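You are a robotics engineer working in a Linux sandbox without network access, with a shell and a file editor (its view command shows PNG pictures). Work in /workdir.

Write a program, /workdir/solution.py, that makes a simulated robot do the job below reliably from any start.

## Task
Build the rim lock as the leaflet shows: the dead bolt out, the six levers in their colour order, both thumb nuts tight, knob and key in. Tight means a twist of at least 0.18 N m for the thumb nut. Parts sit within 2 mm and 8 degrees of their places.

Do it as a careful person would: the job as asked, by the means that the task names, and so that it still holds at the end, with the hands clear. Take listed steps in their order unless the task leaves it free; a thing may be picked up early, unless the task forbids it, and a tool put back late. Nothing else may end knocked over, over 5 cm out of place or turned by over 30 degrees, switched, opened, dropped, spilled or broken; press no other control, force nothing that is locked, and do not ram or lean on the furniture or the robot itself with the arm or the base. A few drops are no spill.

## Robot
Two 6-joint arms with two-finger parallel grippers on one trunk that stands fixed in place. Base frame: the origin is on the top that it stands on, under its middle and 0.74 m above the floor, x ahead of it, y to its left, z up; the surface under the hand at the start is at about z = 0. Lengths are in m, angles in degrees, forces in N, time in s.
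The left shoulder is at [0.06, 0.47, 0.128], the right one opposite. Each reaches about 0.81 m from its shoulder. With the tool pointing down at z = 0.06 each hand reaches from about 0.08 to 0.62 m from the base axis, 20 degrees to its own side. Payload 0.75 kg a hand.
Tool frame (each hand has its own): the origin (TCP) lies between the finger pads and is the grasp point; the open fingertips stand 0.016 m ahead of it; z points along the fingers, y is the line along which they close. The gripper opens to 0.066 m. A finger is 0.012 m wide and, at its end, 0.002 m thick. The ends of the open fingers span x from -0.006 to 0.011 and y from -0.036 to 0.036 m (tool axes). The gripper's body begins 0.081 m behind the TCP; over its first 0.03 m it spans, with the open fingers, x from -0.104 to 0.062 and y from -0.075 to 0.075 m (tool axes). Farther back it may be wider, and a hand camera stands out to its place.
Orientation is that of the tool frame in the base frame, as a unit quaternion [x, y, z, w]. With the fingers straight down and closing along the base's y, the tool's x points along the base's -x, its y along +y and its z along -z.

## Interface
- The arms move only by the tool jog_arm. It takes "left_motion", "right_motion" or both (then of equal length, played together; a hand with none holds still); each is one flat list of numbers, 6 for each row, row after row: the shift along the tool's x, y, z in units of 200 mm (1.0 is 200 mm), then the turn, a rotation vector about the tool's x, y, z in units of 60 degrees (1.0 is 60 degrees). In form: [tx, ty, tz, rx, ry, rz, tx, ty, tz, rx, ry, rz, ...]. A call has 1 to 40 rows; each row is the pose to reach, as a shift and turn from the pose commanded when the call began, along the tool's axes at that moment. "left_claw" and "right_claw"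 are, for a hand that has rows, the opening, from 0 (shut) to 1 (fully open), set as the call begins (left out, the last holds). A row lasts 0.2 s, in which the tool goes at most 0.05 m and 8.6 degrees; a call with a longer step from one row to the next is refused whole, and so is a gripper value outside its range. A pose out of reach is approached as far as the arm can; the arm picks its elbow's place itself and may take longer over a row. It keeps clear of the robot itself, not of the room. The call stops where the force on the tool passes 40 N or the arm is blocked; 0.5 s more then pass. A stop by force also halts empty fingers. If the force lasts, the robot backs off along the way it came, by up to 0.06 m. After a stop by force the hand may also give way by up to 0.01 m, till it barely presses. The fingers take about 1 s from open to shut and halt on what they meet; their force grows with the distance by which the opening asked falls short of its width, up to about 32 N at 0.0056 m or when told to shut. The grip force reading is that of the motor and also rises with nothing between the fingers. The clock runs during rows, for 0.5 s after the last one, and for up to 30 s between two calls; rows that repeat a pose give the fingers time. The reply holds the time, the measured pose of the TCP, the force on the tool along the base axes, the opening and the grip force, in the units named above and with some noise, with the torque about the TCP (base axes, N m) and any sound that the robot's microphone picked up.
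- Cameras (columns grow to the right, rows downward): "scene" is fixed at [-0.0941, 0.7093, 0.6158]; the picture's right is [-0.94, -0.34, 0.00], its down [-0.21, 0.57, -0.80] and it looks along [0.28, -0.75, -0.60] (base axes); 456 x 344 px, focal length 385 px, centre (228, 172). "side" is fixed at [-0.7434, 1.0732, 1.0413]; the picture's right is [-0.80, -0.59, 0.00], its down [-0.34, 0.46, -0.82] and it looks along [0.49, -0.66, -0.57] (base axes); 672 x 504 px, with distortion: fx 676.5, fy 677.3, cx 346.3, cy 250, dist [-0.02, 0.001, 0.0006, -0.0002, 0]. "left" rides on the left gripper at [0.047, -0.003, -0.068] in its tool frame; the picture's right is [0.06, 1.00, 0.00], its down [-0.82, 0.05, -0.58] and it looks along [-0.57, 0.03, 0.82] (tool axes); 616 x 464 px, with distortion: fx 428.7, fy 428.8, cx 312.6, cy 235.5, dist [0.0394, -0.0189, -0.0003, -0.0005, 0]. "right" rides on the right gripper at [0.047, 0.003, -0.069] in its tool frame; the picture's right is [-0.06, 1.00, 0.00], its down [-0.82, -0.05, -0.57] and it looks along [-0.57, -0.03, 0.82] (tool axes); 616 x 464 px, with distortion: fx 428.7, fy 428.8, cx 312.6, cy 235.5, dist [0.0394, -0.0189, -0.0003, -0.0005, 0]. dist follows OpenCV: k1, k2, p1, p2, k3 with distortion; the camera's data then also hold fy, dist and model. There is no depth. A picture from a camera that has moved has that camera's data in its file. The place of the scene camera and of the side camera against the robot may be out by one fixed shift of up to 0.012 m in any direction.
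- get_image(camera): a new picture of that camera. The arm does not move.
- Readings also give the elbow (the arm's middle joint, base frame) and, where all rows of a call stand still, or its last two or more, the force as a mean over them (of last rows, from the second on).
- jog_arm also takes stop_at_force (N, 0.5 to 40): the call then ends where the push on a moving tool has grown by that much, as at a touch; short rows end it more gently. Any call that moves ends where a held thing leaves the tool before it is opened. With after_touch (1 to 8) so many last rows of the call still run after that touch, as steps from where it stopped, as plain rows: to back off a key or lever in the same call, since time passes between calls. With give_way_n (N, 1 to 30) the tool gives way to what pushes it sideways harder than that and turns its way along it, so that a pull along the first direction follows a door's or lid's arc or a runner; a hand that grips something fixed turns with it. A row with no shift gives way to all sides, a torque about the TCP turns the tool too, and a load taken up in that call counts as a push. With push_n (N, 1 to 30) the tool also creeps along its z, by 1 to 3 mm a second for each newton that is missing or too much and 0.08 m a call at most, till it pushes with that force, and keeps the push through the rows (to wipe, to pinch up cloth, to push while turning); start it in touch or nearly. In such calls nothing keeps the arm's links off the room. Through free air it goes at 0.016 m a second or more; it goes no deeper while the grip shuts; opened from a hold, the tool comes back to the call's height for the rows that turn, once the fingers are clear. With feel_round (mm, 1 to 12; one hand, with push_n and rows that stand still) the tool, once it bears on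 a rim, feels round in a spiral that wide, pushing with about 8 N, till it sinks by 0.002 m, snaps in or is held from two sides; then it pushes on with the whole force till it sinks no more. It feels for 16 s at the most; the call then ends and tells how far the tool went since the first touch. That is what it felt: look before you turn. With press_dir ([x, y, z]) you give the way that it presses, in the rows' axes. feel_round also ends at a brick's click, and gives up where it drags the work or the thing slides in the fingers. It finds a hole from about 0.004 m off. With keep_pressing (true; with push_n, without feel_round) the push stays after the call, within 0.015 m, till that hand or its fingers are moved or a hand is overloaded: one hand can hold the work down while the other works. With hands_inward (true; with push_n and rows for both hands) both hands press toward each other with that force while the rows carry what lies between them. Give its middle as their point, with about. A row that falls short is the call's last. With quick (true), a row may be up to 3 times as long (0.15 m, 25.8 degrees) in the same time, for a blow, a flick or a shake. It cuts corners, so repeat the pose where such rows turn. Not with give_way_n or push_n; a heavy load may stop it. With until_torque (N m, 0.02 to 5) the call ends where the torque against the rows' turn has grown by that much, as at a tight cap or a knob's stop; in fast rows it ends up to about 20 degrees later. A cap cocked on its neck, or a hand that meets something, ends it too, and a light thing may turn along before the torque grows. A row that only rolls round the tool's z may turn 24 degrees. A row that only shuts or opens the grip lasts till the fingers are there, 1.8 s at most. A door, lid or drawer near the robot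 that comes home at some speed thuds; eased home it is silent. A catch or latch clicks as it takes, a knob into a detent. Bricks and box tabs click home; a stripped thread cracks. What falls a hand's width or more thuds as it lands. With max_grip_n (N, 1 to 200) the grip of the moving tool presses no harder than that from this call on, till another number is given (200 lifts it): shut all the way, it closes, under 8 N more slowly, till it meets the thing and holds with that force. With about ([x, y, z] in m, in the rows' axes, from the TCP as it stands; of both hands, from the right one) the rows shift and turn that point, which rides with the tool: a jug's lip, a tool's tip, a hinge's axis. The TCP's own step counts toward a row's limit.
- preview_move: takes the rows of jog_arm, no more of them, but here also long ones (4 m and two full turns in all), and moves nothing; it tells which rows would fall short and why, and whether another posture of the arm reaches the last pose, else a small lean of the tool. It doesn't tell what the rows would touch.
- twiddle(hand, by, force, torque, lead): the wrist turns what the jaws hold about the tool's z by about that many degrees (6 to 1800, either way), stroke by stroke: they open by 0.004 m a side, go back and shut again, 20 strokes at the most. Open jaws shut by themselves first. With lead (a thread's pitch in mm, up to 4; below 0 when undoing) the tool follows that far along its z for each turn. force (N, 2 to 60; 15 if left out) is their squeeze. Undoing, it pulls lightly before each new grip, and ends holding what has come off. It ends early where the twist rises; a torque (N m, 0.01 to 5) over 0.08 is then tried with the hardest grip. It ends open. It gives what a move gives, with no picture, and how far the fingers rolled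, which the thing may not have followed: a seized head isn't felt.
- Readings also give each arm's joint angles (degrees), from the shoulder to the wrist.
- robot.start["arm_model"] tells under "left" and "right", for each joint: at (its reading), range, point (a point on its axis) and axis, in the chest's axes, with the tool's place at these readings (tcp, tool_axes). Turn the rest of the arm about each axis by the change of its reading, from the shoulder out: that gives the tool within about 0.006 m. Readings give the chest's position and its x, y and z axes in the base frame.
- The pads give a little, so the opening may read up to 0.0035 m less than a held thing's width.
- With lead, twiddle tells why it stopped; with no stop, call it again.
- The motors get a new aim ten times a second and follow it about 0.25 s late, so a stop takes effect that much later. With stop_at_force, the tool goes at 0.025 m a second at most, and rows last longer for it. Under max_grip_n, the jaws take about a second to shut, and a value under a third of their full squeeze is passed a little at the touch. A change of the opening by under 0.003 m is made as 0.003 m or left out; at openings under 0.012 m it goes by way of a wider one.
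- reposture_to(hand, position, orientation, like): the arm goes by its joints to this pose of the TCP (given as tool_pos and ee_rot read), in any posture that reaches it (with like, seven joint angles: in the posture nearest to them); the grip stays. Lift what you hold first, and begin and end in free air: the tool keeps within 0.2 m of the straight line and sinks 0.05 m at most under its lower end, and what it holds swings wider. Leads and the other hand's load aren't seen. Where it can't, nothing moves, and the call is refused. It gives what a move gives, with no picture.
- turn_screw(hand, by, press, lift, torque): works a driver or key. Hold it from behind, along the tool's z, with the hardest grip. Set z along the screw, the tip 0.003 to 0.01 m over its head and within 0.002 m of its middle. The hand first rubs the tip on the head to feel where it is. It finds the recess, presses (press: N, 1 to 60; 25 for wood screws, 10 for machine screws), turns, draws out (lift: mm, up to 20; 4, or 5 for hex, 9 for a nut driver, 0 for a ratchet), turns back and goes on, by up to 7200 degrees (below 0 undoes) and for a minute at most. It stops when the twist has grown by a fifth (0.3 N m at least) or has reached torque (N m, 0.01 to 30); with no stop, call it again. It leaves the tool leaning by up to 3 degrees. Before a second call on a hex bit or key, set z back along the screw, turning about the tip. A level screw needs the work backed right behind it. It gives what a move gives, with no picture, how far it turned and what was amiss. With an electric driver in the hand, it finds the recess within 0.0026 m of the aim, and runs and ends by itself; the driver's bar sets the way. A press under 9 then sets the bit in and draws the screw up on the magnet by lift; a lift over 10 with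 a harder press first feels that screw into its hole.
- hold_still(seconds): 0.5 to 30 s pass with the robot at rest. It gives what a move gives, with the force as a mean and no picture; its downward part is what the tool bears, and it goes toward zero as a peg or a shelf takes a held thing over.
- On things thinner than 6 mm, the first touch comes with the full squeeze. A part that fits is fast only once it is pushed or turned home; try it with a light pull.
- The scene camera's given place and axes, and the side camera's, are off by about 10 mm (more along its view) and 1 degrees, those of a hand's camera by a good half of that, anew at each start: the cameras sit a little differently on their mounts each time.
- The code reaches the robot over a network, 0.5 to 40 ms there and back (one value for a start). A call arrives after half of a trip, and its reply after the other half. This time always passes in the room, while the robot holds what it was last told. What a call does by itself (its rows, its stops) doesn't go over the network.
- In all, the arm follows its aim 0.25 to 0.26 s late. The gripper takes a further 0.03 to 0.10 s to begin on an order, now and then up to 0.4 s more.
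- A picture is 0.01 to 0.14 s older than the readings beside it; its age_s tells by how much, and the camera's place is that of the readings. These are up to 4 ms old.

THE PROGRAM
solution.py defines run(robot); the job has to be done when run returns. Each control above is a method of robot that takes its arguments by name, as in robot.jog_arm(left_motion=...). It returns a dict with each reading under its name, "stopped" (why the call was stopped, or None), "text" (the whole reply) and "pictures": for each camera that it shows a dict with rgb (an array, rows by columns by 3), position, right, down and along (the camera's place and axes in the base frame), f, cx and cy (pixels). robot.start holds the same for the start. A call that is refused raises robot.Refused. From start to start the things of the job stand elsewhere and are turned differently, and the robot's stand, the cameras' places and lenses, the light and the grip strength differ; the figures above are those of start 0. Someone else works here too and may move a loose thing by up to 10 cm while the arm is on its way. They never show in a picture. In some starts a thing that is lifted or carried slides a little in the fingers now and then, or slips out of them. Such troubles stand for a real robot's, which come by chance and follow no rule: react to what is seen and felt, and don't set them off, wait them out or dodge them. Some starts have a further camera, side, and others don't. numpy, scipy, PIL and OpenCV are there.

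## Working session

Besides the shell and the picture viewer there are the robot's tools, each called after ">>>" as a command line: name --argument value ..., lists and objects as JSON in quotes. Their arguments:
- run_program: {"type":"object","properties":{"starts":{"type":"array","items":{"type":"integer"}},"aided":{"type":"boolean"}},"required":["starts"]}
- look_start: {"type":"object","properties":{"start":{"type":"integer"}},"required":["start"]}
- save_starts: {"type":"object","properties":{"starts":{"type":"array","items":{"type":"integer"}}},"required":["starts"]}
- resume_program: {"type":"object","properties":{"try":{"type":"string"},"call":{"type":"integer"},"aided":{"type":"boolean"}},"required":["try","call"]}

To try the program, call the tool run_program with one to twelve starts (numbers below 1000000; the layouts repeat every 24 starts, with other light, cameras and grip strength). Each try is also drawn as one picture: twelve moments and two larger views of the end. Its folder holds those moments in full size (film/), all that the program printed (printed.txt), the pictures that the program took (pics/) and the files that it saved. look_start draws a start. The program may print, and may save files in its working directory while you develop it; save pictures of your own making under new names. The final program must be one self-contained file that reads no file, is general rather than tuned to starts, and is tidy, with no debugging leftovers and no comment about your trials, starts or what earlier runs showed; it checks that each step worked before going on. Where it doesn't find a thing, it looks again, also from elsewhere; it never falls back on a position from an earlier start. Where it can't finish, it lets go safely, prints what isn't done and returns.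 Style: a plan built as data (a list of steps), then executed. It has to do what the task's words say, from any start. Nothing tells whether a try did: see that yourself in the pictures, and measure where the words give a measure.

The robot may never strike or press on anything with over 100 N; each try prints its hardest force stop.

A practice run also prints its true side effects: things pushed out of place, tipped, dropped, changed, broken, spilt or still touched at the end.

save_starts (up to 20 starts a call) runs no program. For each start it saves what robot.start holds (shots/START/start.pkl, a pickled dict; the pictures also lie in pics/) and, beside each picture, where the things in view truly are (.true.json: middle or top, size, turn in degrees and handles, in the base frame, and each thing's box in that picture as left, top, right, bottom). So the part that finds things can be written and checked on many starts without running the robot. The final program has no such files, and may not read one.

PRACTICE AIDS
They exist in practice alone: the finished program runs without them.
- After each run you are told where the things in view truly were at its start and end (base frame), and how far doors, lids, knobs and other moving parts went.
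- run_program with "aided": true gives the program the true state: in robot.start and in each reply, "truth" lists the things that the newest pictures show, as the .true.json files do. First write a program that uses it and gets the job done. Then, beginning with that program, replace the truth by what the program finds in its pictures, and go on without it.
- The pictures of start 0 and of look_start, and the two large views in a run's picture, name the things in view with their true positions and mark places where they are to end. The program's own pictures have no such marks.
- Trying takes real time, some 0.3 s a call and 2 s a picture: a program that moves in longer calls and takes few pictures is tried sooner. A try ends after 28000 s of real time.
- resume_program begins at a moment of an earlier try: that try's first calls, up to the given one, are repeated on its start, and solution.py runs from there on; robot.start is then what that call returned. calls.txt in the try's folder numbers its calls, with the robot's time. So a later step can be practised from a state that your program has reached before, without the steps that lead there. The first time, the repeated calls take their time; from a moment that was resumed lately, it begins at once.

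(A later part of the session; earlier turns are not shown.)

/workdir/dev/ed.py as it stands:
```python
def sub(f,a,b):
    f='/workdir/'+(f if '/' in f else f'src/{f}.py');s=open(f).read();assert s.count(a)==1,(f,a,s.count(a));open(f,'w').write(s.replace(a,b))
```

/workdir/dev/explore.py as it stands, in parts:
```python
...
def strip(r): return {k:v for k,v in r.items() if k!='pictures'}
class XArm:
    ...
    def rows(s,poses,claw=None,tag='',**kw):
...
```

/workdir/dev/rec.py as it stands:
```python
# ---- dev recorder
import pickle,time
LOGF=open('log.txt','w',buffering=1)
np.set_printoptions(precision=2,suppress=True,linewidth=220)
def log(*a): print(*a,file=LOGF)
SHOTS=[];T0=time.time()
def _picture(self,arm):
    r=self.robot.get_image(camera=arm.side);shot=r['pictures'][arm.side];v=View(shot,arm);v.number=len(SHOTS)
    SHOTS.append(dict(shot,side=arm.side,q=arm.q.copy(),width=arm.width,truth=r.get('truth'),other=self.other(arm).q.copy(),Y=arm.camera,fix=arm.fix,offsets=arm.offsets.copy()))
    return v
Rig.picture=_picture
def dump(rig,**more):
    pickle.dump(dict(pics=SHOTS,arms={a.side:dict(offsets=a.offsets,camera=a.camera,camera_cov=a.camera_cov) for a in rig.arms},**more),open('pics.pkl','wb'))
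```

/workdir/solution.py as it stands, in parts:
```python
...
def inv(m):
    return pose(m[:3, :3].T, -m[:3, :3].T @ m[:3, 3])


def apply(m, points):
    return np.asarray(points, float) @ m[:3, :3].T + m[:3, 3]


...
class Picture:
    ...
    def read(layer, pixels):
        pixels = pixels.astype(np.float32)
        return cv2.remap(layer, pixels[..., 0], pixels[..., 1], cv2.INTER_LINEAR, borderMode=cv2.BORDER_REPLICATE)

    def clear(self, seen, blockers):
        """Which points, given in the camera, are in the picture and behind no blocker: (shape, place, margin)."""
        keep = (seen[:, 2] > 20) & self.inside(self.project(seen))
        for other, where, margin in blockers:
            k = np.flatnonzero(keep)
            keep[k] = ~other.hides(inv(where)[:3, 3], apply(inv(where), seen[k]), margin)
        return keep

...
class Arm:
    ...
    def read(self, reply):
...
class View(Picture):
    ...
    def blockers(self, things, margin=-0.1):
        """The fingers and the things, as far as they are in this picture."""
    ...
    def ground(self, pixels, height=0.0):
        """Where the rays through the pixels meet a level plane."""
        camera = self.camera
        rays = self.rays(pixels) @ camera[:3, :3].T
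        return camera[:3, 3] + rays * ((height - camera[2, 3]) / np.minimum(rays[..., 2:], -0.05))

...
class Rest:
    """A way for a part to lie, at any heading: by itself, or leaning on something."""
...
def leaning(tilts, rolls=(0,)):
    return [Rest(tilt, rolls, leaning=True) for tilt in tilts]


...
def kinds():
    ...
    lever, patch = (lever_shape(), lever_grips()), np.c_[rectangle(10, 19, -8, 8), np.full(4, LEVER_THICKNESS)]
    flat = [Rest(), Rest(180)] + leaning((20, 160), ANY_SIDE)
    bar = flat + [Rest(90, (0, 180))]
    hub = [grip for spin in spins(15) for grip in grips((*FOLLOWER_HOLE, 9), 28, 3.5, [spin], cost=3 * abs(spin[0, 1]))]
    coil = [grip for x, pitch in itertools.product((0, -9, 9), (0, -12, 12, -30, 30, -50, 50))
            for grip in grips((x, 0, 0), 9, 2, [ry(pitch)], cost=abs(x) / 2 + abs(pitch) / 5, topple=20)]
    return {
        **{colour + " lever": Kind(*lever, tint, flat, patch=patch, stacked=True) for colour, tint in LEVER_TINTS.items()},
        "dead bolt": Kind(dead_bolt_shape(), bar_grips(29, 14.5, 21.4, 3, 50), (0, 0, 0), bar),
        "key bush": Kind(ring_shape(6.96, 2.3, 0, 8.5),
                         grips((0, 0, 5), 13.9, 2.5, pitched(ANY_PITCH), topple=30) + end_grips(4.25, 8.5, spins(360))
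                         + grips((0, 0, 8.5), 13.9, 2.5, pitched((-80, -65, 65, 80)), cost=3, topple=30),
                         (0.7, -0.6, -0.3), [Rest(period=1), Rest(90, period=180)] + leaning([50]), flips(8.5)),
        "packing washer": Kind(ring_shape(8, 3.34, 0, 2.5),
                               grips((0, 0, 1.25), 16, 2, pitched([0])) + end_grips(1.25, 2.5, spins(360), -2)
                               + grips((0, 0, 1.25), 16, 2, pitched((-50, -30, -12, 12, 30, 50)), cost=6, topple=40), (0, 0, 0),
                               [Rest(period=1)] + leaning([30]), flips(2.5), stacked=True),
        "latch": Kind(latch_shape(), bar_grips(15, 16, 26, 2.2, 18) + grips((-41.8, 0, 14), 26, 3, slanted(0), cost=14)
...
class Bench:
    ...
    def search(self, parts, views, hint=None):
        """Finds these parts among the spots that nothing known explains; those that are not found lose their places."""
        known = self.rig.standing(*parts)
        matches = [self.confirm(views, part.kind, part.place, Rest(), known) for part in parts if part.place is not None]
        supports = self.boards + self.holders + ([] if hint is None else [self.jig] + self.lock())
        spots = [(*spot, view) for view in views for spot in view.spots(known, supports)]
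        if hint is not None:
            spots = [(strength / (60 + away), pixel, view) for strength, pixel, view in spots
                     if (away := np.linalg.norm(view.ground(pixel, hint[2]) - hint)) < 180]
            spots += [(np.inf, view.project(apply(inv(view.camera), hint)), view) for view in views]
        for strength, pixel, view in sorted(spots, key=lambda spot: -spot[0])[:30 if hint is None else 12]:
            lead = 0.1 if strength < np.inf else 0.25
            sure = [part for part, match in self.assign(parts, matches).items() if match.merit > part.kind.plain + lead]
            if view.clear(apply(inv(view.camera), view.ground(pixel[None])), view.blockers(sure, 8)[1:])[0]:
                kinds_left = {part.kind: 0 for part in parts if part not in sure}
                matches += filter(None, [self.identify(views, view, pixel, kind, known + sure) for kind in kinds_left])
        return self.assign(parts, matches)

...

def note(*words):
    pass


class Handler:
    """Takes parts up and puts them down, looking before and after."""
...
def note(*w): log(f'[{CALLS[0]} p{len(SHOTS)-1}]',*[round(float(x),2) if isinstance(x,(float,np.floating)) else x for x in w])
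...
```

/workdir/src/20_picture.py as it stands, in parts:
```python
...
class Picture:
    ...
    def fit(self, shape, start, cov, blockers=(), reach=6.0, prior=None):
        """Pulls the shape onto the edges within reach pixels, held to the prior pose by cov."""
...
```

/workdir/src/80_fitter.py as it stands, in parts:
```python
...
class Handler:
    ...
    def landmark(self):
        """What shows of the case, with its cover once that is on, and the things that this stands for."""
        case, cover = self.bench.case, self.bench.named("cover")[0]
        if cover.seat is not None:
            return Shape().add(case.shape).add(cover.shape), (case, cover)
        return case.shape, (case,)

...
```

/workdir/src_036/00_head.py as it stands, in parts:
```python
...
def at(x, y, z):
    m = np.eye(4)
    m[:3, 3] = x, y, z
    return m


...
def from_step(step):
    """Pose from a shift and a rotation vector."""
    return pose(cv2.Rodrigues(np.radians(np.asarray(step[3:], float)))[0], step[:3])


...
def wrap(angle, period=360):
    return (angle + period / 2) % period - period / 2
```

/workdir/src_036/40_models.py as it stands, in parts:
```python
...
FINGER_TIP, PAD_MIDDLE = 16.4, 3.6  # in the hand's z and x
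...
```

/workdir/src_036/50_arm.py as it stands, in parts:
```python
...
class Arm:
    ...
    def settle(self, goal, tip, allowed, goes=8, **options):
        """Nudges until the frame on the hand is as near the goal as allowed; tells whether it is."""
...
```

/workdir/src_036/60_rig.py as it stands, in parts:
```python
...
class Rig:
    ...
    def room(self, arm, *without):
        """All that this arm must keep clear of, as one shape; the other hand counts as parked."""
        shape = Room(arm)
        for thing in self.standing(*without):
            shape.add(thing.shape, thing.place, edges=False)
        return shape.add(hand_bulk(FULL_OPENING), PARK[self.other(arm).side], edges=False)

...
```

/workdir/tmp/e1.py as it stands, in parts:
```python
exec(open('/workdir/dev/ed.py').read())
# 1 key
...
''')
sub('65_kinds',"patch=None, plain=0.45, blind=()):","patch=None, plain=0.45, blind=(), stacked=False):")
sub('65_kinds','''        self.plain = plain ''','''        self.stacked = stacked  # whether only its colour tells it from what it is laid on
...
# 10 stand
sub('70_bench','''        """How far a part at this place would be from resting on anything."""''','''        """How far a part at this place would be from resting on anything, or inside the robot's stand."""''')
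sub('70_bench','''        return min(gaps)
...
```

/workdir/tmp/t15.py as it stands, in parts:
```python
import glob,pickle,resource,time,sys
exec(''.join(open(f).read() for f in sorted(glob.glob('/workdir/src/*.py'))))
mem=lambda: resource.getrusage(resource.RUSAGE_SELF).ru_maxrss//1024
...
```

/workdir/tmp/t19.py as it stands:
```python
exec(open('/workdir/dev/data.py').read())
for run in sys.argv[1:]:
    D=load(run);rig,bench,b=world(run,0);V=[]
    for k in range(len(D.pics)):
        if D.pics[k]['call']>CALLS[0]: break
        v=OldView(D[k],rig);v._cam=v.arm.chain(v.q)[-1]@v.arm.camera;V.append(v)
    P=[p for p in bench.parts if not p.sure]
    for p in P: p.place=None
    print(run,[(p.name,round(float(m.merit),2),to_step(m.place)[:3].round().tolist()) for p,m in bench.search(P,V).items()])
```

```bash
cd /workdir && python3 - <<'E'
exec(open('dev/ed.py').read())
sub('70_bench',"""        for strength, pixel, view in sorted(spots, key=lambda spot: -spot[0])[:30 if hint is None else 12]:
""","""        goes = 24 if hint is None else 12
        for strength, pixel, view in sorted(spots, key=lambda spot: -spot[0]):
""")
sub('70_bench',"""            if view.clear(apply(inv(view.camera), view.ground(pixel[None])), view.blockers(sure, 8)[1:])[0]:
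                kinds_left = {part.kind: 0 for part in parts if part not in sure}
""","""            if goes and view.clear(apply(inv(view.camera), view.ground(pixel[None])), view.blockers(sure, 8)[1:])[0]:
                kinds_left, goes = {part.kind: 0 for part in parts if part not in sure}, goes - 1
""")
sub('65_kinds',"""                    (0, 0, 0),
                    [Rest(), Rest(90, (90, -90))] + leaning((70, 110), (90, -90))),""","""                    (0, 0, 0), [Rest(), Rest(90, (90, -90))] + leaning((70, 110), (90, -90)), plain=0.4),""")
E
time python3 tmp/t19.py 039_start1016 039_start1049
cat > final.py <<'E'
import glob,re,ast
t='\n\n\n'.join(open(f).read().strip('\n') for f in sorted(glob.glob('/workdir/src/*.py')))+'\n'
t=t.replace('def note(*words):\n    pass\n\n\n','')
t=re.sub(r'^ +note\(.*\n','',t,flags=re.M)
assert 'note' not in t
tree=ast.parse(t);open('/workdir/solution.py','w').write(t)
names=[n.name for n in ast.walk(tree) if isinstance(n,(ast.FunctionDef,ast.ClassDef))]+[n.id for n in ast.walk(tree) if isinstance(n,ast.Name) and isinstance(n.ctx,ast.Store)]+[n.attr for n in ast.walk(tree) if isinstance(n,ast.Attribute) and isinstance(n.ctx,ast.Store)]+[a.name for n in ast.walk(tree) if isinstance(n,(ast.Import,ast.ImportFrom)) for a in n.names if not a.asname]
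used={n.id for n in ast.walk(tree) if isinstance(n,ast.Name) and isinstance(n.ctx,ast.Load)}|{n.attr for n in ast.walk(tree) if isinstance(n,ast.Attribute) and isinstance(n.ctx,ast.Load)}
print('unused',sorted(set(names)-used))
for f in ast.walk(tree):
    if isinstance(f,ast.FunctionDef):
        u={n.id for n in ast.walk(f) if isinstance(n,ast.Name) and isinstance(n.ctx,ast.Load)}
        d={n.id for n in ast.walk(f) if isinstance(n,ast.Name) and isinstance(n.ctx,ast.Store)}|{a.arg for a in f.args.args}
        if d-u-{'_','self'}: print('local unused',f.name,d-u-{'_','self'})
L=t.split('\n');print(len(L),'lines; longest',max(map(len,L)),'over 130:',[i+1 for i,l in enumerate(L) if len(l)>130],'over 120:',sum(len(l)>120 for l in L))
E
python3 final.py; cat src/75_planner.py
```

```text
039_start1016 [('key bush', 0.87, [69.0, 16.0, 0.0]), ('thumb nut', 0.83, [328.0, 21.0, 0.0]), ('thumb nut', 0.75, [343.0, -156.0, 1.0]), ('knob', 0.55, [279.0, -345.0, 11.0]), ('follower', 0.32, [232.0, -238.0, 20.0])]
039_start1049 [('key bush', 0.89, [363.0, -70.0, -0.0]), ('thumb nut', 0.85, [293.0, -73.0, 0.0]), ('thumb nut', 0.79, [394.0, -225.0, 1.0]), ('knob', 0.72, [214.0, -307.0, 0.0]), ('follower', 0.54, [-20.0, -313.0, 8.0])]
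unused ['_', 'force', 'least_squares', 'run', 'wrap']
local unused peek {'things'}
2433 lines; longest 136 over 130: [1629, 2188, 2367] over 120: 49


# ---------------------------------------------------------------- choosing grips

HOVER = 35  # from so far back the hand looks at what it is about to take
SKIMS = (0, 0), (1, 1.5), (2, 3)  # how far the fingers may stay short of a grip, and at what cost
Reach = collections.namedtuple("Reach", "cost place opening short")  # the part, turned to suit the grip; the hand stays short
Move = collections.namedtuple("Move", "cost arm grip take leave")


def posture_cost(arm, hand, daring=0):
    """How awkward a pose of the hand is; None if the arm cannot work there."""
    tilt = 180 - lean(hand)
    q = arm.joints_for(hand) if tilt < 72 else None
    room = arm.room_at(q)
    if room < 4 - daring or joint_room(arm.joints_for(raised(hand, 45))) < 2:
        return None
    if arm.room_at(arm.joints_for(raised(hand @ at(0, 0, -HOVER), 20))) < 2:
        return None
    return (tilt / 30) ** 2 + max(0, 1 - room / 20) ** 2 * 4 + (max(0, 70 - q[2]) / 30) ** 2 + abs(q[5]) / 400


def ways_down(grip, before):
    """The ways in which a grip can put down a part that leant so before, best first, as (cost, its lean when let go,
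    its lean at rest): so that it comes to stand, so that it lies a quarter turn nearer to that, or as it lay."""
    ways = [(angle / 12, angle, 0) for angle in range(0, grip.topple + 1, 4) if angle < grip.slant + 2]
    ways += [(25, 88, 88)] * int(before > 115 or grip.topple < 0) + [(40, before, before)]
    return sorted((cost + ((grip.slant - angle) / 30) ** 2, angle, end) for cost, angle, end in ways
                  if abs(grip.slant - angle) < 70)


class Planner:
    """Chooses the arm and the grip with which a part can be both taken where it is and left somewhere else.

    daring: by how many millimetres the hand may have less room than usual when it takes the part.
    """

    def __init__(self, rig, bench, part, daring=0):
        self.rig, self.bench, self.part, self.daring = rig, bench, part, daring
        self.rooms = {arm: rig.room(arm, part) for arm in rig.arms}

    def ranked(self, arm, grip, places):
        def failures(hand):
            return sum(other is arm and np.all(apart(tried, hand) < (12, 35)) for other, tried in self.part.tried)

        costs = [(posture_cost(arm, place @ grip.place, self.daring), extra, place) for extra, place in places]
        return sorted([(cost + extra + 6 * failures(place @ grip.place), place) for cost, extra, place in costs
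                       if cost is not None], key=lambda option: option[0])

    def best(self, arm, grip, ranked, margins, shorts, least_gap=0.5):
        """The cheapest of the ranked places at which the hand has room, opened by a margin and short by a height."""
        room, best = self.rooms[arm], None
        for cost, place in ranked:
            for (k, margin), (short, extra) in itertools.product(enumerate(margins), shorts):
                opening, hand = min(FULL_OPENING, grip.width + 2 * margin), raised(place, short) @ grip.place
                least = cost + 0.4 * k + extra
                if best and least >= best.cost:
                    continue
                gap = room.gap(hand_bulk(opening), hand)
                if gap + margins[0] + shorts[-1][0] < least_gap:
                    break
                total = least + 0.5 * max(0, 3 - gap)
                if gap > least_gap and (not best or total < best.cost):
                    ways = raised(hand, 15), raised(hand, 40), hand @ at(0, 0, -HOVER)
                    shuts = room.gap(hand_bulk(grip.width + 1), hand) > least_gap - 1
                    if shuts and all(room.gap(hand_bulk(opening), way) > least_gap for way in ways):
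                        best = Reach(total, place, opening, short)
        return best

    def leave(self, arm, grip, targets, most_drop):
        """The best way to leave the part at a target; for one that is in the hand, less room will do."""
        drops = [(drop, drop / 4) for drop in (0, 1.5, 3, 5, 7, 9.5, 11, 12.5) if drop <= most_drop]
        margins, least_gap = ((3, 2, 1.2), 0) if arm.held else ((3, 2), 0.5)
        return self.best(arm, grip, self.ranked(arm, grip, targets), margins, drops, least_gap)

    def plan(self, source, grips, targets, most_drop):
        """The best Move, or None; targets gives (cost, place) for all places where a grip may leave the part."""
        angles, options, best = (0, 5, 10) if self.daring and self.part.kind.round else (0,), [], None
        sources = [(0, source @ twin @ rz(angle)) for twin in self.part.kind.twins for angle in angles]
        for arm, grip in itertools.product(self.rig.arms, grips):
            takes = self.ranked(arm, grip, sources)
            places = takes and targets(grip)
            if places:
                options.append((grip.cost + takes[0][0] + min(cost for cost, _ in places), arm, grip, takes, places))
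        for least, arm, grip, takes, places in sorted(options, key=lambda option: option[0]):
            if best and least >= best.cost:
                break
            take = self.best(arm, grip, takes, (7, 4.5, 2.5, 1.5)[:3 + (self.daring > 0)], SKIMS, 0.5 - self.daring)
            leave = take and self.leave(arm, grip, places, most_drop)
            if leave and (not best or grip.cost + take.cost + leave.cost < best.cost):
                best = Move(grip.cost + take.cost + leave.cost, arm, grip, take, leave)
        return best

    def direct(self, source):
        """The best Move that takes the part from a place straight to its seat."""
        part = self.part
        return self.plan(source, list(filter(part.step.allows, part.kind.grips)), lambda grip: part.seats(), part.step.drop)

    def roundabout(self):
        """The best Move that takes the part to a free spot."""
        return self.plan(self.part.place, self.part.kind.grips, self.resting_places, 5)

    def free_spots(self):
        """Points on the table between the boards that are far from everything, as (cost, point)."""
        fixed, reach = [self.bench.jig, *self.bench.boards], self.part.kind.size / 2
        table = ConvexHull(np.vstack([apply(thing.place, thing.shape.hull)[:, :2] for thing in fixed])).equations
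        post, spots = Shape().rod(0, 0, 0.5, 1, 40), []
        for x, y in itertools.product(range(100, 401, 15), range(-330, 331, 15)):
            if (table @ (x, y, 1)).max() < -10:
                gap = min(thing.shape.gap(post, inv(thing.place) @ at(x, y, 0)) for thing in self.rig.standing(self.part)[1:])
                spots.append((max(0, 50 - gap + reach) / 15 + np.hypot(x - 260, y) / 300, gap, (x, y)))
        chosen = []
        for cost, gap, point in sorted(spots):
            if gap > 0.7 * reach + 8 and all(np.hypot(*np.subtract(point, p)) > 50 for _, p in chosen):
                chosen.append((cost, point))
        return chosen[:8]

    def resting_places(self, grip):
        """Where a grip can let the part go on the table, as (cost, place)."""
        kind, back = self.part.kind, -grip.place[:3, 2]

        def tipped(angle):
            return ry(-angle) @ rz(-np.degrees(np.arctan2(back[1], back[0]))) @ at(*-kind.middle)

        places = []
        for cost, angle, end in ways_down(grip, lean(self.part.place))[:4]:
            low = kind.shape.hull[apply(tipped(angle), kind.shape.hull)[:, 2].argmin()]
            pivoted = at(*(apply(tipped(end), low) * (1, 1, 0) - apply(tipped(angle), low))) @ tipped(angle)
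            places += [(cost + extra, at(*point, 0) @ spin @ pivoted) for extra, point in self.free_spots for spin in spins(45)]
        return places

    def handy(self, place):
        """Whether the part, lying so, can be fitted, or taken with a grip that brings it nearer to standing."""
        sources = [(0, place @ twin) for twin in self.part.kind.twins]
        grips = [grip for grip in self.part.kind.grips if any(end < lean(place) - 20 for *_, end in ways_down(grip, lean(place)))]
        return self.direct(place) or any(self.best(arm, grip, self.ranked(arm, grip, sources), [4.5], SKIMS)
                                         for arm in self.rig.arms for grip in grips)

    def put_aside(self, arm, grip):
        """How to leave the part on the table so that it stands, or else so that the next grip gets further."""
        places, tried = self.resting_places(grip), []
        while len(tried) < 25 and (leave := self.leave(arm, grip, places, 7)):
            spot = at(*leave.place[:3, 3])
            if lean(leave.place) < grip.topple + 1 or all(self.handy(spot @ rz(a) @ inv(spot) @ leave.place) for a in (-12, 12)):
                return leave
            places = [(cost, place) for cost, place in places if place is not leave.place]
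            tried.append(leave)
        return tried[0] if tried else None


real	1m46.906s
user	1m52.446s
sys	0m0.562s
```

```bash
cd /workdir && ls && cat final.py && python3 final.py && wc -l solution.py && free -m
```

```text
dev
final.py
keep
mk.sh
pics
runs
shots
solution.py
src
src_022
src_025
src_026
src_028
src_029
src_036
start0
tmp
import glob,re,ast
t='\n\n\n'.join(open(f).read().strip('\n') for f in sorted(glob.glob('/workdir/src/*.py')))+'\n'
t=t.replace('def note(*words):\n    pass\n\n\n','')
t=re.sub(r'^ +note\(.*\n','',t,flags=re.M)
assert 'note' not in t
tree=ast.parse(t);open('/workdir/solution.py','w').write(t)
names=[n.name for n in ast.walk(tree) if isinstance(n,(ast.FunctionDef,ast.ClassDef))]+[n.id for n in ast.walk(tree) if isinstance(n,ast.Name) and isinstance(n.ctx,ast.Store)]+[n.attr for n in ast.walk(tree) if isinstance(n,ast.Attribute) and isinstance(n.ctx,ast.Store)]+[a.name for n in ast.walk(tree) if isinstance(n,(ast.Import,ast.ImportFrom)) for a in n.names if not a.asname]
used={n.id for n in ast.walk(tree) if isinstance(n,ast.Name) and isinstance(n.ctx,ast.Load)}|{n.attr for n in ast.walk(tree) if isinstance(n,ast.Attribute) and isinstance(n.ctx,ast.Load)}
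print('unused',sorted(set(names)-used))
for f in ast.walk(tree):
    if isinstance(f,ast.FunctionDef):
        u={n.id for n in ast.walk(f) if isinstance(n,ast.Name) and isinstance(n.ctx,ast.Load)}
        d={n.id for n in ast.walk(f) if isinstance(n,ast.Name) and isinstance(n.ctx,ast.Store)}|{a.arg for a in f.args.args}
        if d-u-{'_','self'}: print('local unused',f.name,d-u-{'_','self'})
L=t.split('\n');print(len(L),'lines; longest',max(map(len,L)),'over 130:',[i+1 for i,l in enumerate(L) if len(l)>130],'over 120:',sum(len(l)>120 for l in L))
unused ['_', 'force', 'least_squares', 'run', 'wrap']
local unused peek {'things'}
2433 lines; longest 136 over 130: [1629, 2188, 2367] over 120: 49
2432 solution.py
               total        used        free      shared  buff/cache   available
Mem:            3984         376        3289          13         546        3607
Swap:              0           0           0
```

```bash
cd /workdir && sed -n '1629p;2188p;2367p' solution.py; grep -n "least_squares\|wrap(\|\.force\b" src/*.py dev/data.py dev/x_*.py | head -30; grep -n "def peek" -A25 solution.py; cat dev/ed.py; cat mk.sh
```

```text
                rows.append(((330 / np.linalg.norm(fit.place[:3, 3])) ** 3, fit.score * fit.distinct, fit.evidence * fit.distinct))
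            return arm.settle(goal, inv(from_step(arm.offsets[9:])) @ at(0, 0, FINGER_TIP), (within, within, 1.2 * within, 2, 2, 20), 4)
    drop: how far it may fall into place; enough: how near it must get; through: its Gate; pitches: those of the grips that will do;
src/00_head.py:10:from scipy.optimize import least_squares
src/00_head.py:105:def wrap(angle, period=360):
src/50_arm.py:29:        self.q = self.aim = self.width = self.force = self.twist = None
src/50_arm.py:44:        self.force = np.array(reply[self.side + "_contact_force"])
src/80_fitter.py:121:        note("before grip", arm.miss(goal, tips), short, arm.force)
src/80_fitter.py:162:            note("  lower", stalls, arm.miss(goal, tip), arm.force)
src/85_builder.py:140:            note("stroke", len(friction), free, friction[-1], arm.twist, arm.width, arm.q[5], arm.force)
src/85_builder.py:250:                note("push", left, arm.miss(goal, tips), arm.force)
dev/x_ctl.py:16:      LOG.append(dict(side=self.side,tag=R.tag,q0=q0,q=self.q.copy(),aims=np.array(aims),lag=lag,force=self.force,goal=R.goal,t=R.last['time_s'],torque=R.last[self.side+'_wrist_torque']));return m
dev/x_insp.py:15:            log('RESULT',part.name,len(SHOTS)-n,round(time.process_time()-t),T and ((m-np.array(T['centre'])*1000).round(1),'yaw',round(wrap(heading(part.place)-T['yaw'])),'tilt',round(lean(part.place)),T['tilt']))
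dev/x_key.py:20:        note('landed',-arm.miss(gate,tip),arm.force)
dev/x_key.py:28:                    arm.play([a,a]);note('moved',m,-arm.miss(gate,tip),arm.force,'seen',seen())
dev/x_key.py:30:                r=self.rig.call('jog_arm',**{arm.side+'_motion':[0.]*18},push_n=4,feel_round=3);note('felt',-arm.miss(gate,tip),arm.force,r['time_s']);arm.take_aim()
dev/x_key.py:34:            note('RESULT',how,-arm.miss(gate,tip),arm.force,round(time.time()-t0))
dev/x_nut.py:17:        note('   roll',to,'lead',arm.aim[5]-arm.q[5],'twist',arm.twist,'w',arm.width,arm.miss(goal,tip)[:3],arm.force);return True
2128:    def peek(self, arm):
2129-        """Looks at the case past a part that hides it, from a little aside."""
2130-        home, (shape, things), room = arm.hand, self.landmark(), self.rig.room(arm)
2131-        blockers, options = [(arm.held.shape, inv(arm.camera) @ arm.in_hand, 1.5)], []
2132-        view = self.rig.picture(arm)
2133-        for spin in spins(45):
2134-            hand = at(*apply(spin, (30, 0, 12))) @ home
2135-            if posture_cost(arm, hand) is not None and room.gap(hand_bulk(round(arm.width)), hand) > 8:
2136-                place = inv(hand @ arm.camera) @ self.bench.case.place
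2137-                options.append((len(view.visible(shape, place, blockers + view.blockers([]))[0]), hand))
2138-        if options:
2139-            arm.glide(max(options, key=lambda option: option[0])[1])
2140-            self.set_by_case(self.rig.picture(arm))
2141-            arm.glide(home)
2142-
2143-    def sink(self, step, arm, tip, gate, goal, end):
2144-        """Takes a frame on the hand down by way of a gate to a height over its goal; tells whether it got there."""
2145-        arm.settle(raised(gate, step.entry + 3.5), tip, (0.9, 0.9, 2, 2, 2, 1.5 * step.play[2]), goes=5)
2146-        led, coaxing = tip, step.coaxing if arm.held.grip.slant < 20 else PECKING
2147-        if step.through:
2148-            led = self.lower(arm, gate, tip, step.entry, step.through.height, step.play, 1.2, coaxing)
2149-            coaxing = step.through.coaxing
2150-        if led is None or self.lower(arm, goal, led, step.entry, end, step.play, step.enough, coaxing) is None:
2151-            return False
2152-        if step.slide is not None:
2153-            arm.settle(goal @ at(step.slide, 0, end + 0.5), tip, (0.5, 1, 2, 3, 3, 3), goes=3, free=False)
def sub(f,a,b):
    f='/workdir/'+(f if '/' in f else f'src/{f}.py');s=open(f).read();assert s.count(a)==1,(f,a,s.count(a));open(f,'w').write(s.replace(a,b))
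#!/bin/bash
# mk.sh LAST [run step]
cd /workdir
cat src/*.py dev/rec.py dev/x_run.py > solution.py
echo "LAST=$1" >> solution.py
if [ -n "$2" ]; then echo "RESUME=('$2',$3)" >> solution.py; grep "==== step $3 " runs/$2/log.txt; else echo "RESUME=None" >> solution.py; fi
python3 -c "import ast;ast.parse(open('solution.py').read())"
```

```bash
cd /workdir && sed -n 1,20p src/00_head.py; sed -n 100,110p src/00_head.py; sed -n 25,48p src/50_arm.py; sed -n '1622,1632p;2180,2190p;2360,2372p' solution.py; grep -n "wrap\|least_sq" dev/rec.py dev/x_run.py dev/sm.py dev/data.py
```

```text
"""Builds the rim lock as its leaflet shows.  Lengths are in mm and angles in degrees."""
import collections
import contextlib
import functools
import heapq
import itertools

import cv2
import numpy as np
from scipy.optimize import least_squares
from scipy.spatial import ConvexHull
from scipy.spatial.transform import Rotation


# ---------------------------------------------------------------- poses

def turn(axis, angle):
    c, s = np.cos(np.radians(angle)), np.sin(np.radians(angle))
    i, j = (axis + 1) % 3, (axis + 2) % 3
    m = np.eye(4)

def lean(m):
    return np.degrees(np.arccos(np.clip(m[2, 2], -1, 1)))


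def wrap(angle, period=360):
    return (angle + period / 2) % period - period / 2


        self.fix = np.eye(4)  # what the last picture adds to that
        # A joint stands while its aim leads it by less than a dead band: the band's middle and half width.
        self.band = np.array([(0, 0.27), (-1.0, 0.72), (-0.45, 0.42), (0, 0.1), (0, 0.15), (0, 0.4)])
        self.band_cov = np.array([spread(*s) for s in ((.1, .1), (.5, .2), (.3, .12), (.05, .03), (.1, .05), (.1, .1))])
        self.q = self.aim = self.width = self.force = self.twist = None
        self.camera = self.camera_cov = None  # the camera in the hand, as its pictures of the fingers have it
        self.held = self.in_hand = self.hold_width = None
        self.gripping = False
        self.caution = CAUTION

    def read(self, reply):
        q = np.array(reply[self.side + "_joint angles"])[[0, 1, 3, 4, 5, 6]] * JOINT_SIGN[self.side]
        tool = pose(Rotation.from_quat(reply[self.side + "_ee_rot"]).as_matrix(),
                    np.array(reply[self.side + "_tool_pos"]) * 1000)
        frames, weights = links(self.side, q), np.repeat([1 / 0.1, 1 / 0.06], 3)
        rates = joint_rates(frames, frames[-1]) * weights[:, None]
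        miss = to_step(inv(frames[-1]) @ tool) * weights
        self.q = q + np.linalg.solve(rates.T @ rates + np.eye(6) / 0.03 ** 2, rates.T @ miss)
        self.width = reply[self.side + "_grip_width"] * 1000
        self.force = np.array(reply[self.side + "_contact_force"])
        self.twist = -tool[:3, 2] @ reply[self.side + "_wrist_torque"]

    def chain(self, q):
        """The true frames of the links and of the hand, for a reading."""
        cov = axes @ spread(5, 5, 5, *[10 if rest.leaning else 3] * 2, 10) @ axes.T
        sights = [(view, view.blockers(known)) for view in views]
        sights = [(view, blockers) for view, blockers in sights if view.shows(kind.shape, place, blockers) > 0.5]
        for _ in range(2):
            rows, cov = [(0.2, 0.3, 0)], cov + spread(1, 1, 1, 1, 1, 3)
            for view, blockers in sights:
                *belief, fit = view.observe(kind.shape, place, cov + spread(.4, .4, .4, .2, .2, .2), blockers)
                rows.append(((330 / np.linalg.norm(fit.place[:3, 3])) ** 3, fit.score * fit.distinct, fit.evidence * fit.distinct))
                if fit.score > 0.35:
                    place, cov = belief
        weights, scores, evidence = np.array(rows).T
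            arm.glide(up @ goal @ inv(tip))
        self.set_down(arm)
        raise Snag(f"the {step.name} does not go in")

    def grip_nut(self, arm, nut):
        """Turns the open hand back, centres its axis on the nut and shuts it; returns how far it may turn."""
        def centre(within):
            goal = pose(rz(heading(arm.hand)) @ rx(180), apply(nut.place, (0, 0, 4.5)))
            return arm.settle(goal, inv(from_step(arm.offsets[9:])) @ at(0, 0, FINGER_TIP), (within, within, 1.2 * within, 2, 2, 20), 4)

        room, load = self.rig.room(arm, nut), hand_bulk(round(arm.width))
Gate = collections.namedtuple("Gate", "name height coaxing")


class FitStep:
    """A part goes down onto its seat, which is given in the axes of the thing that it sits on.

    entry: its height when it first meets something; lead: the point of it that is aimed; play: its room in x, y and heading;
    drop: how far it may fall into place; enough: how near it must get; through: its Gate; pitches: those of the grips that will do;
    slide: if nothing holds it along x, where it is led from its seat once down; pushed: a later step pushes it out along x;
    beside: where it shows best, in x and y from its hole; wobble: how loosely it sits; coaxing: what helps it in.
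    """
    action = staticmethod(Builder.fit)
```

```bash
cd /workdir && cat > tmp/e1.py <<'EOF'
exec(open('dev/ed.py').read())
sub('00_head','from scipy.optimize import least_squares\n','')
s=open('src/00_head.py').read()
i=s.index('def wrap(');j=s.index('- period / 2\n',i+60)+len('- period / 2\n')
print(repr(s[i:j+3]))
s=s[:i]+s[j:].lstrip('\n');open('src/00_head.py','w').write(s)
import glob
def anysub(a,b):
    fs=[f for f in glob.glob('src/*.py') if a in open(f).read()];assert len(fs)==1,(a,fs);sub(fs[0],a,b)
anysub('''home, (shape, things), room = arm.hand, self.landmark(), self.rig.room(arm)''','''home, shape, room = arm.hand, self.landmark()[0], self.rig.room(arm)''')
anysub('''                rows.append(((330 / np.linalg.norm(fit.place[:3, 3])) ** 3, fit.score * fit.distinct, fit.evidence * fit.distinct))
''','''                nearness = (330 / np.linalg.norm(fit.place[:3, 3])) ** 3
                rows.append((nearness, fit.score * fit.distinct, fit.evidence * fit.distinct))
''')
anysub('''            return arm.settle(goal, inv(from_step(arm.offsets[9:])) @ at(0, 0, FINGER_TIP), (within, within, 1.2 * within, 2, 2, 20), 4)
''','''            on_axis = inv(from_step(arm.offsets[9:])) @ at(0, 0, FINGER_TIP)
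            return arm.settle(goal, on_axis, (within, within, 1.2 * within, 2, 2, 20), 4)
''')
anysub('''    entry: its height when it first meets something; lead: the point of it that is aimed; play: its room in x, y and heading;
    drop: how far it may fall into place; enough: how near it must get; through: its Gate; pitches: those of the grips that will do;
    slide: if nothing holds it along x, where it is led from its seat once down; pushed: a later step pushes it out along x;
    beside: where it shows best, in x and y from its hole; wobble: how loosely it sits; coaxing: what helps it in.
''','''    entry    its height when it first meets something
    lead     the point of it that is aimed
    play     its room in x, y and heading
    drop     how far it may fall into place
    enough   how near it must get
    through  its Gate
    pitches  those of the grips that will do
    slide    if nothing holds it along x, where it is led from its seat once down
    pushed   a later step pushes it out along x
    beside   where it shows best, in x and y from its hole
    wobble   how loosely it sits
    coaxing  what helps it in
''')
sub('./final.py',"assert 'note' not in t","t=t.replace(' = self.force = ',' = ').replace('        self.force = np.array(reply[self.side + \"_contact_force\"])\\n','')\nassert 'note' not in t")
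s=open('dev/rec.py').read()
open('dev/rec.py','w').write("\ndef wrap(angle, period=360):\n    return (angle + period / 2) % period - period / 2\n"+s)
EOF
python3 tmp/e1.py && python3 final.py && cat src/95_run.py src/90_plan.py
```

```text
'def wrap(angle, period=360):\n    return (angle + period / 2) % period - period / 2\n\n\n'
unused ['_', 'run']
2437 lines; longest 130 over 130: [] over 120: 44


def run(robot):
    rig = Rig(robot)
    bench = Bench(rig, PART_NAMES)
    builder, left = Builder(rig, bench), list(PLAN)
    try:
        bench.survey()
        while left:
            builder.carry_out(left[0])
            left.pop(0)
        print("The lock is built.")
    except Exception as trouble:
        print(f"Stopped: {trouble}. Not done: {', '.join(step.name for step in left)}.")
        builder.snagged = True
    builder.withdraw()
# ---------------------------------------------------------------- the plan

SEAT_LIMITS = np.array([1.7, 1.7, 2, 4.5, 4.5, 6])
# A part that another passes through, the height down to which that keeps to it, and what helps it on from there.
Gate = collections.namedtuple("Gate", "name height coaxing")


class FitStep:
    """A part goes down onto its seat, which is given in the axes of the thing that it sits on.

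    entry    its height when it first meets something
    lead     the point of it that is aimed
    play     its room in x, y and heading
    drop     how far it may fall into place
    enough   how near it must get
    through  its Gate
    pitches  those of the grips that will do
    slide    if nothing holds it along x, where it is led from its seat once down
    pushed   a later step pushes it out along x
    beside   where it shows best, in x and y from its hole
    wobble   how loosely it sits
    coaxing  what helps it in
    """
    action = staticmethod(Builder.fit)

    def __init__(self, name, on, seat, entry, lead=(0, 0, 0), play=(0.5, 0.5, 1.5), drop=3, enough=2.5, through=None,
                 slide=None, pushed=False, pitches=(-90, 90), screwed=False, beside=(0, 0), wobble=1, coaxing=PECKING):
        self.name, self.on, self.seat, self.entry, self.lead, self.play = name, on, seat, entry, lead, play
        self.drop, self.enough, self.through, self.slide = drop, enough, through, slide
        self.pitches, self.screwed, self.beside, self.coaxing = pitches, screwed, beside, coaxing
        most = SEAT_LIMITS * (wobble, wobble, 1, wobble, wobble, wobble)
        self.limits = -most - (3 * pushed, 0, 0, 0, 0, 0), most

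    def allows(self, grip, slack=1):
        return self.pitches[0] - slack < grip.pitch < self.pitches[1] + slack and grip.slant < 60


class PushStep:
    """A bolt is pushed out to its seat, if need be, by the face at this x of its own."""
    action = staticmethod(Builder.push_out)

    def __init__(self, name, face):
        self.name, self.face = name, face


LEVER_ORDER = "red", "white", "blue", "black", "green", "purple"
BOLT_OUT, LATCH_OUT = PushStep("dead bolt", 22.3), PushStep("latch", 9.1)
PLAN = [
    FitStep("dead bolt", "case", at(15.87, -6, FLOOR), 22.45, lead=(44, 0, 0), play=(0.6, 0.4, 0.7), slide=0, pushed=True),
    BOLT_OUT,
    *[FitStep(colour + " lever", "dead bolt", at(STUMP - 47.9, 0, 3 + 2.5 * k), 19.45 - 2.5 * k, lead=(47.9, 0, 0),
              play=(0.4, 0.8, 0.8)) for k, colour in enumerate(LEVER_ORDER)],
    FitStep("key bush", "case", at(*KEY_PIN, FLOOR), 18.4, play=(0.5, 0.5, 5), drop=9),
    FitStep("packing washer", "case", at(*PIVOT, FLOOR + 18), 4.5, play=(0.8, 0.8, 5), pitches=(-20, 20)),
    FitStep("latch", "case", at(30.1, 27.8, FLOOR), 22.45, lead=(30, 0, 0), play=(0.6, 0.4, 0.7), drop=10, slide=0, pushed=True),
    LATCH_OUT,
    FitStep("latch spring", "case", at(-31.3, 28, -10.4), 5.7, play=(0.6, 0.5, 2), slide=-1.5, pitches=(-20, 20)),
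    FitStep("follower", "case", at(*FOLLOWER_HOLE, FLOOR), 16.8, play=(0.4, 0.4, 1.5), drop=0, enough=1.6,
            through=Gate("latch", 4, PECKING)),
    LATCH_OUT,
    BOLT_OUT,
    FitStep("cover", "case", at(0, 0, 0), 12, lead=(0, -33, 0), play=(0.5, 0.5, 0.4)),
    *[FitStep("thumb nut", "case", at(*stud, COVER_THICKNESS), 9.5, play=(0.5, 0.5, 5), enough=1.8, pitches=(0, 0), screwed=True,
              coaxing=FEELING) for stud in STUDS],
    FitStep("key", "case", at(*KEYHOLE, -13.4), 15.9, play=(0.4, 0.4, 1), enough=1.8, through=Gate("cover", 12, ROCKING),
            beside=(8, 0), wobble=1.6, coaxing=FEELING),
    FitStep("knob", "follower", at(0, 0, 3.2), 34.3, play=(0.4, 0.4, 1.2), pitches=(20, 60), wobble=1.8),
]
PART_NAMES = [step.name for step in PLAN if isinstance(step, FitStep)]
```

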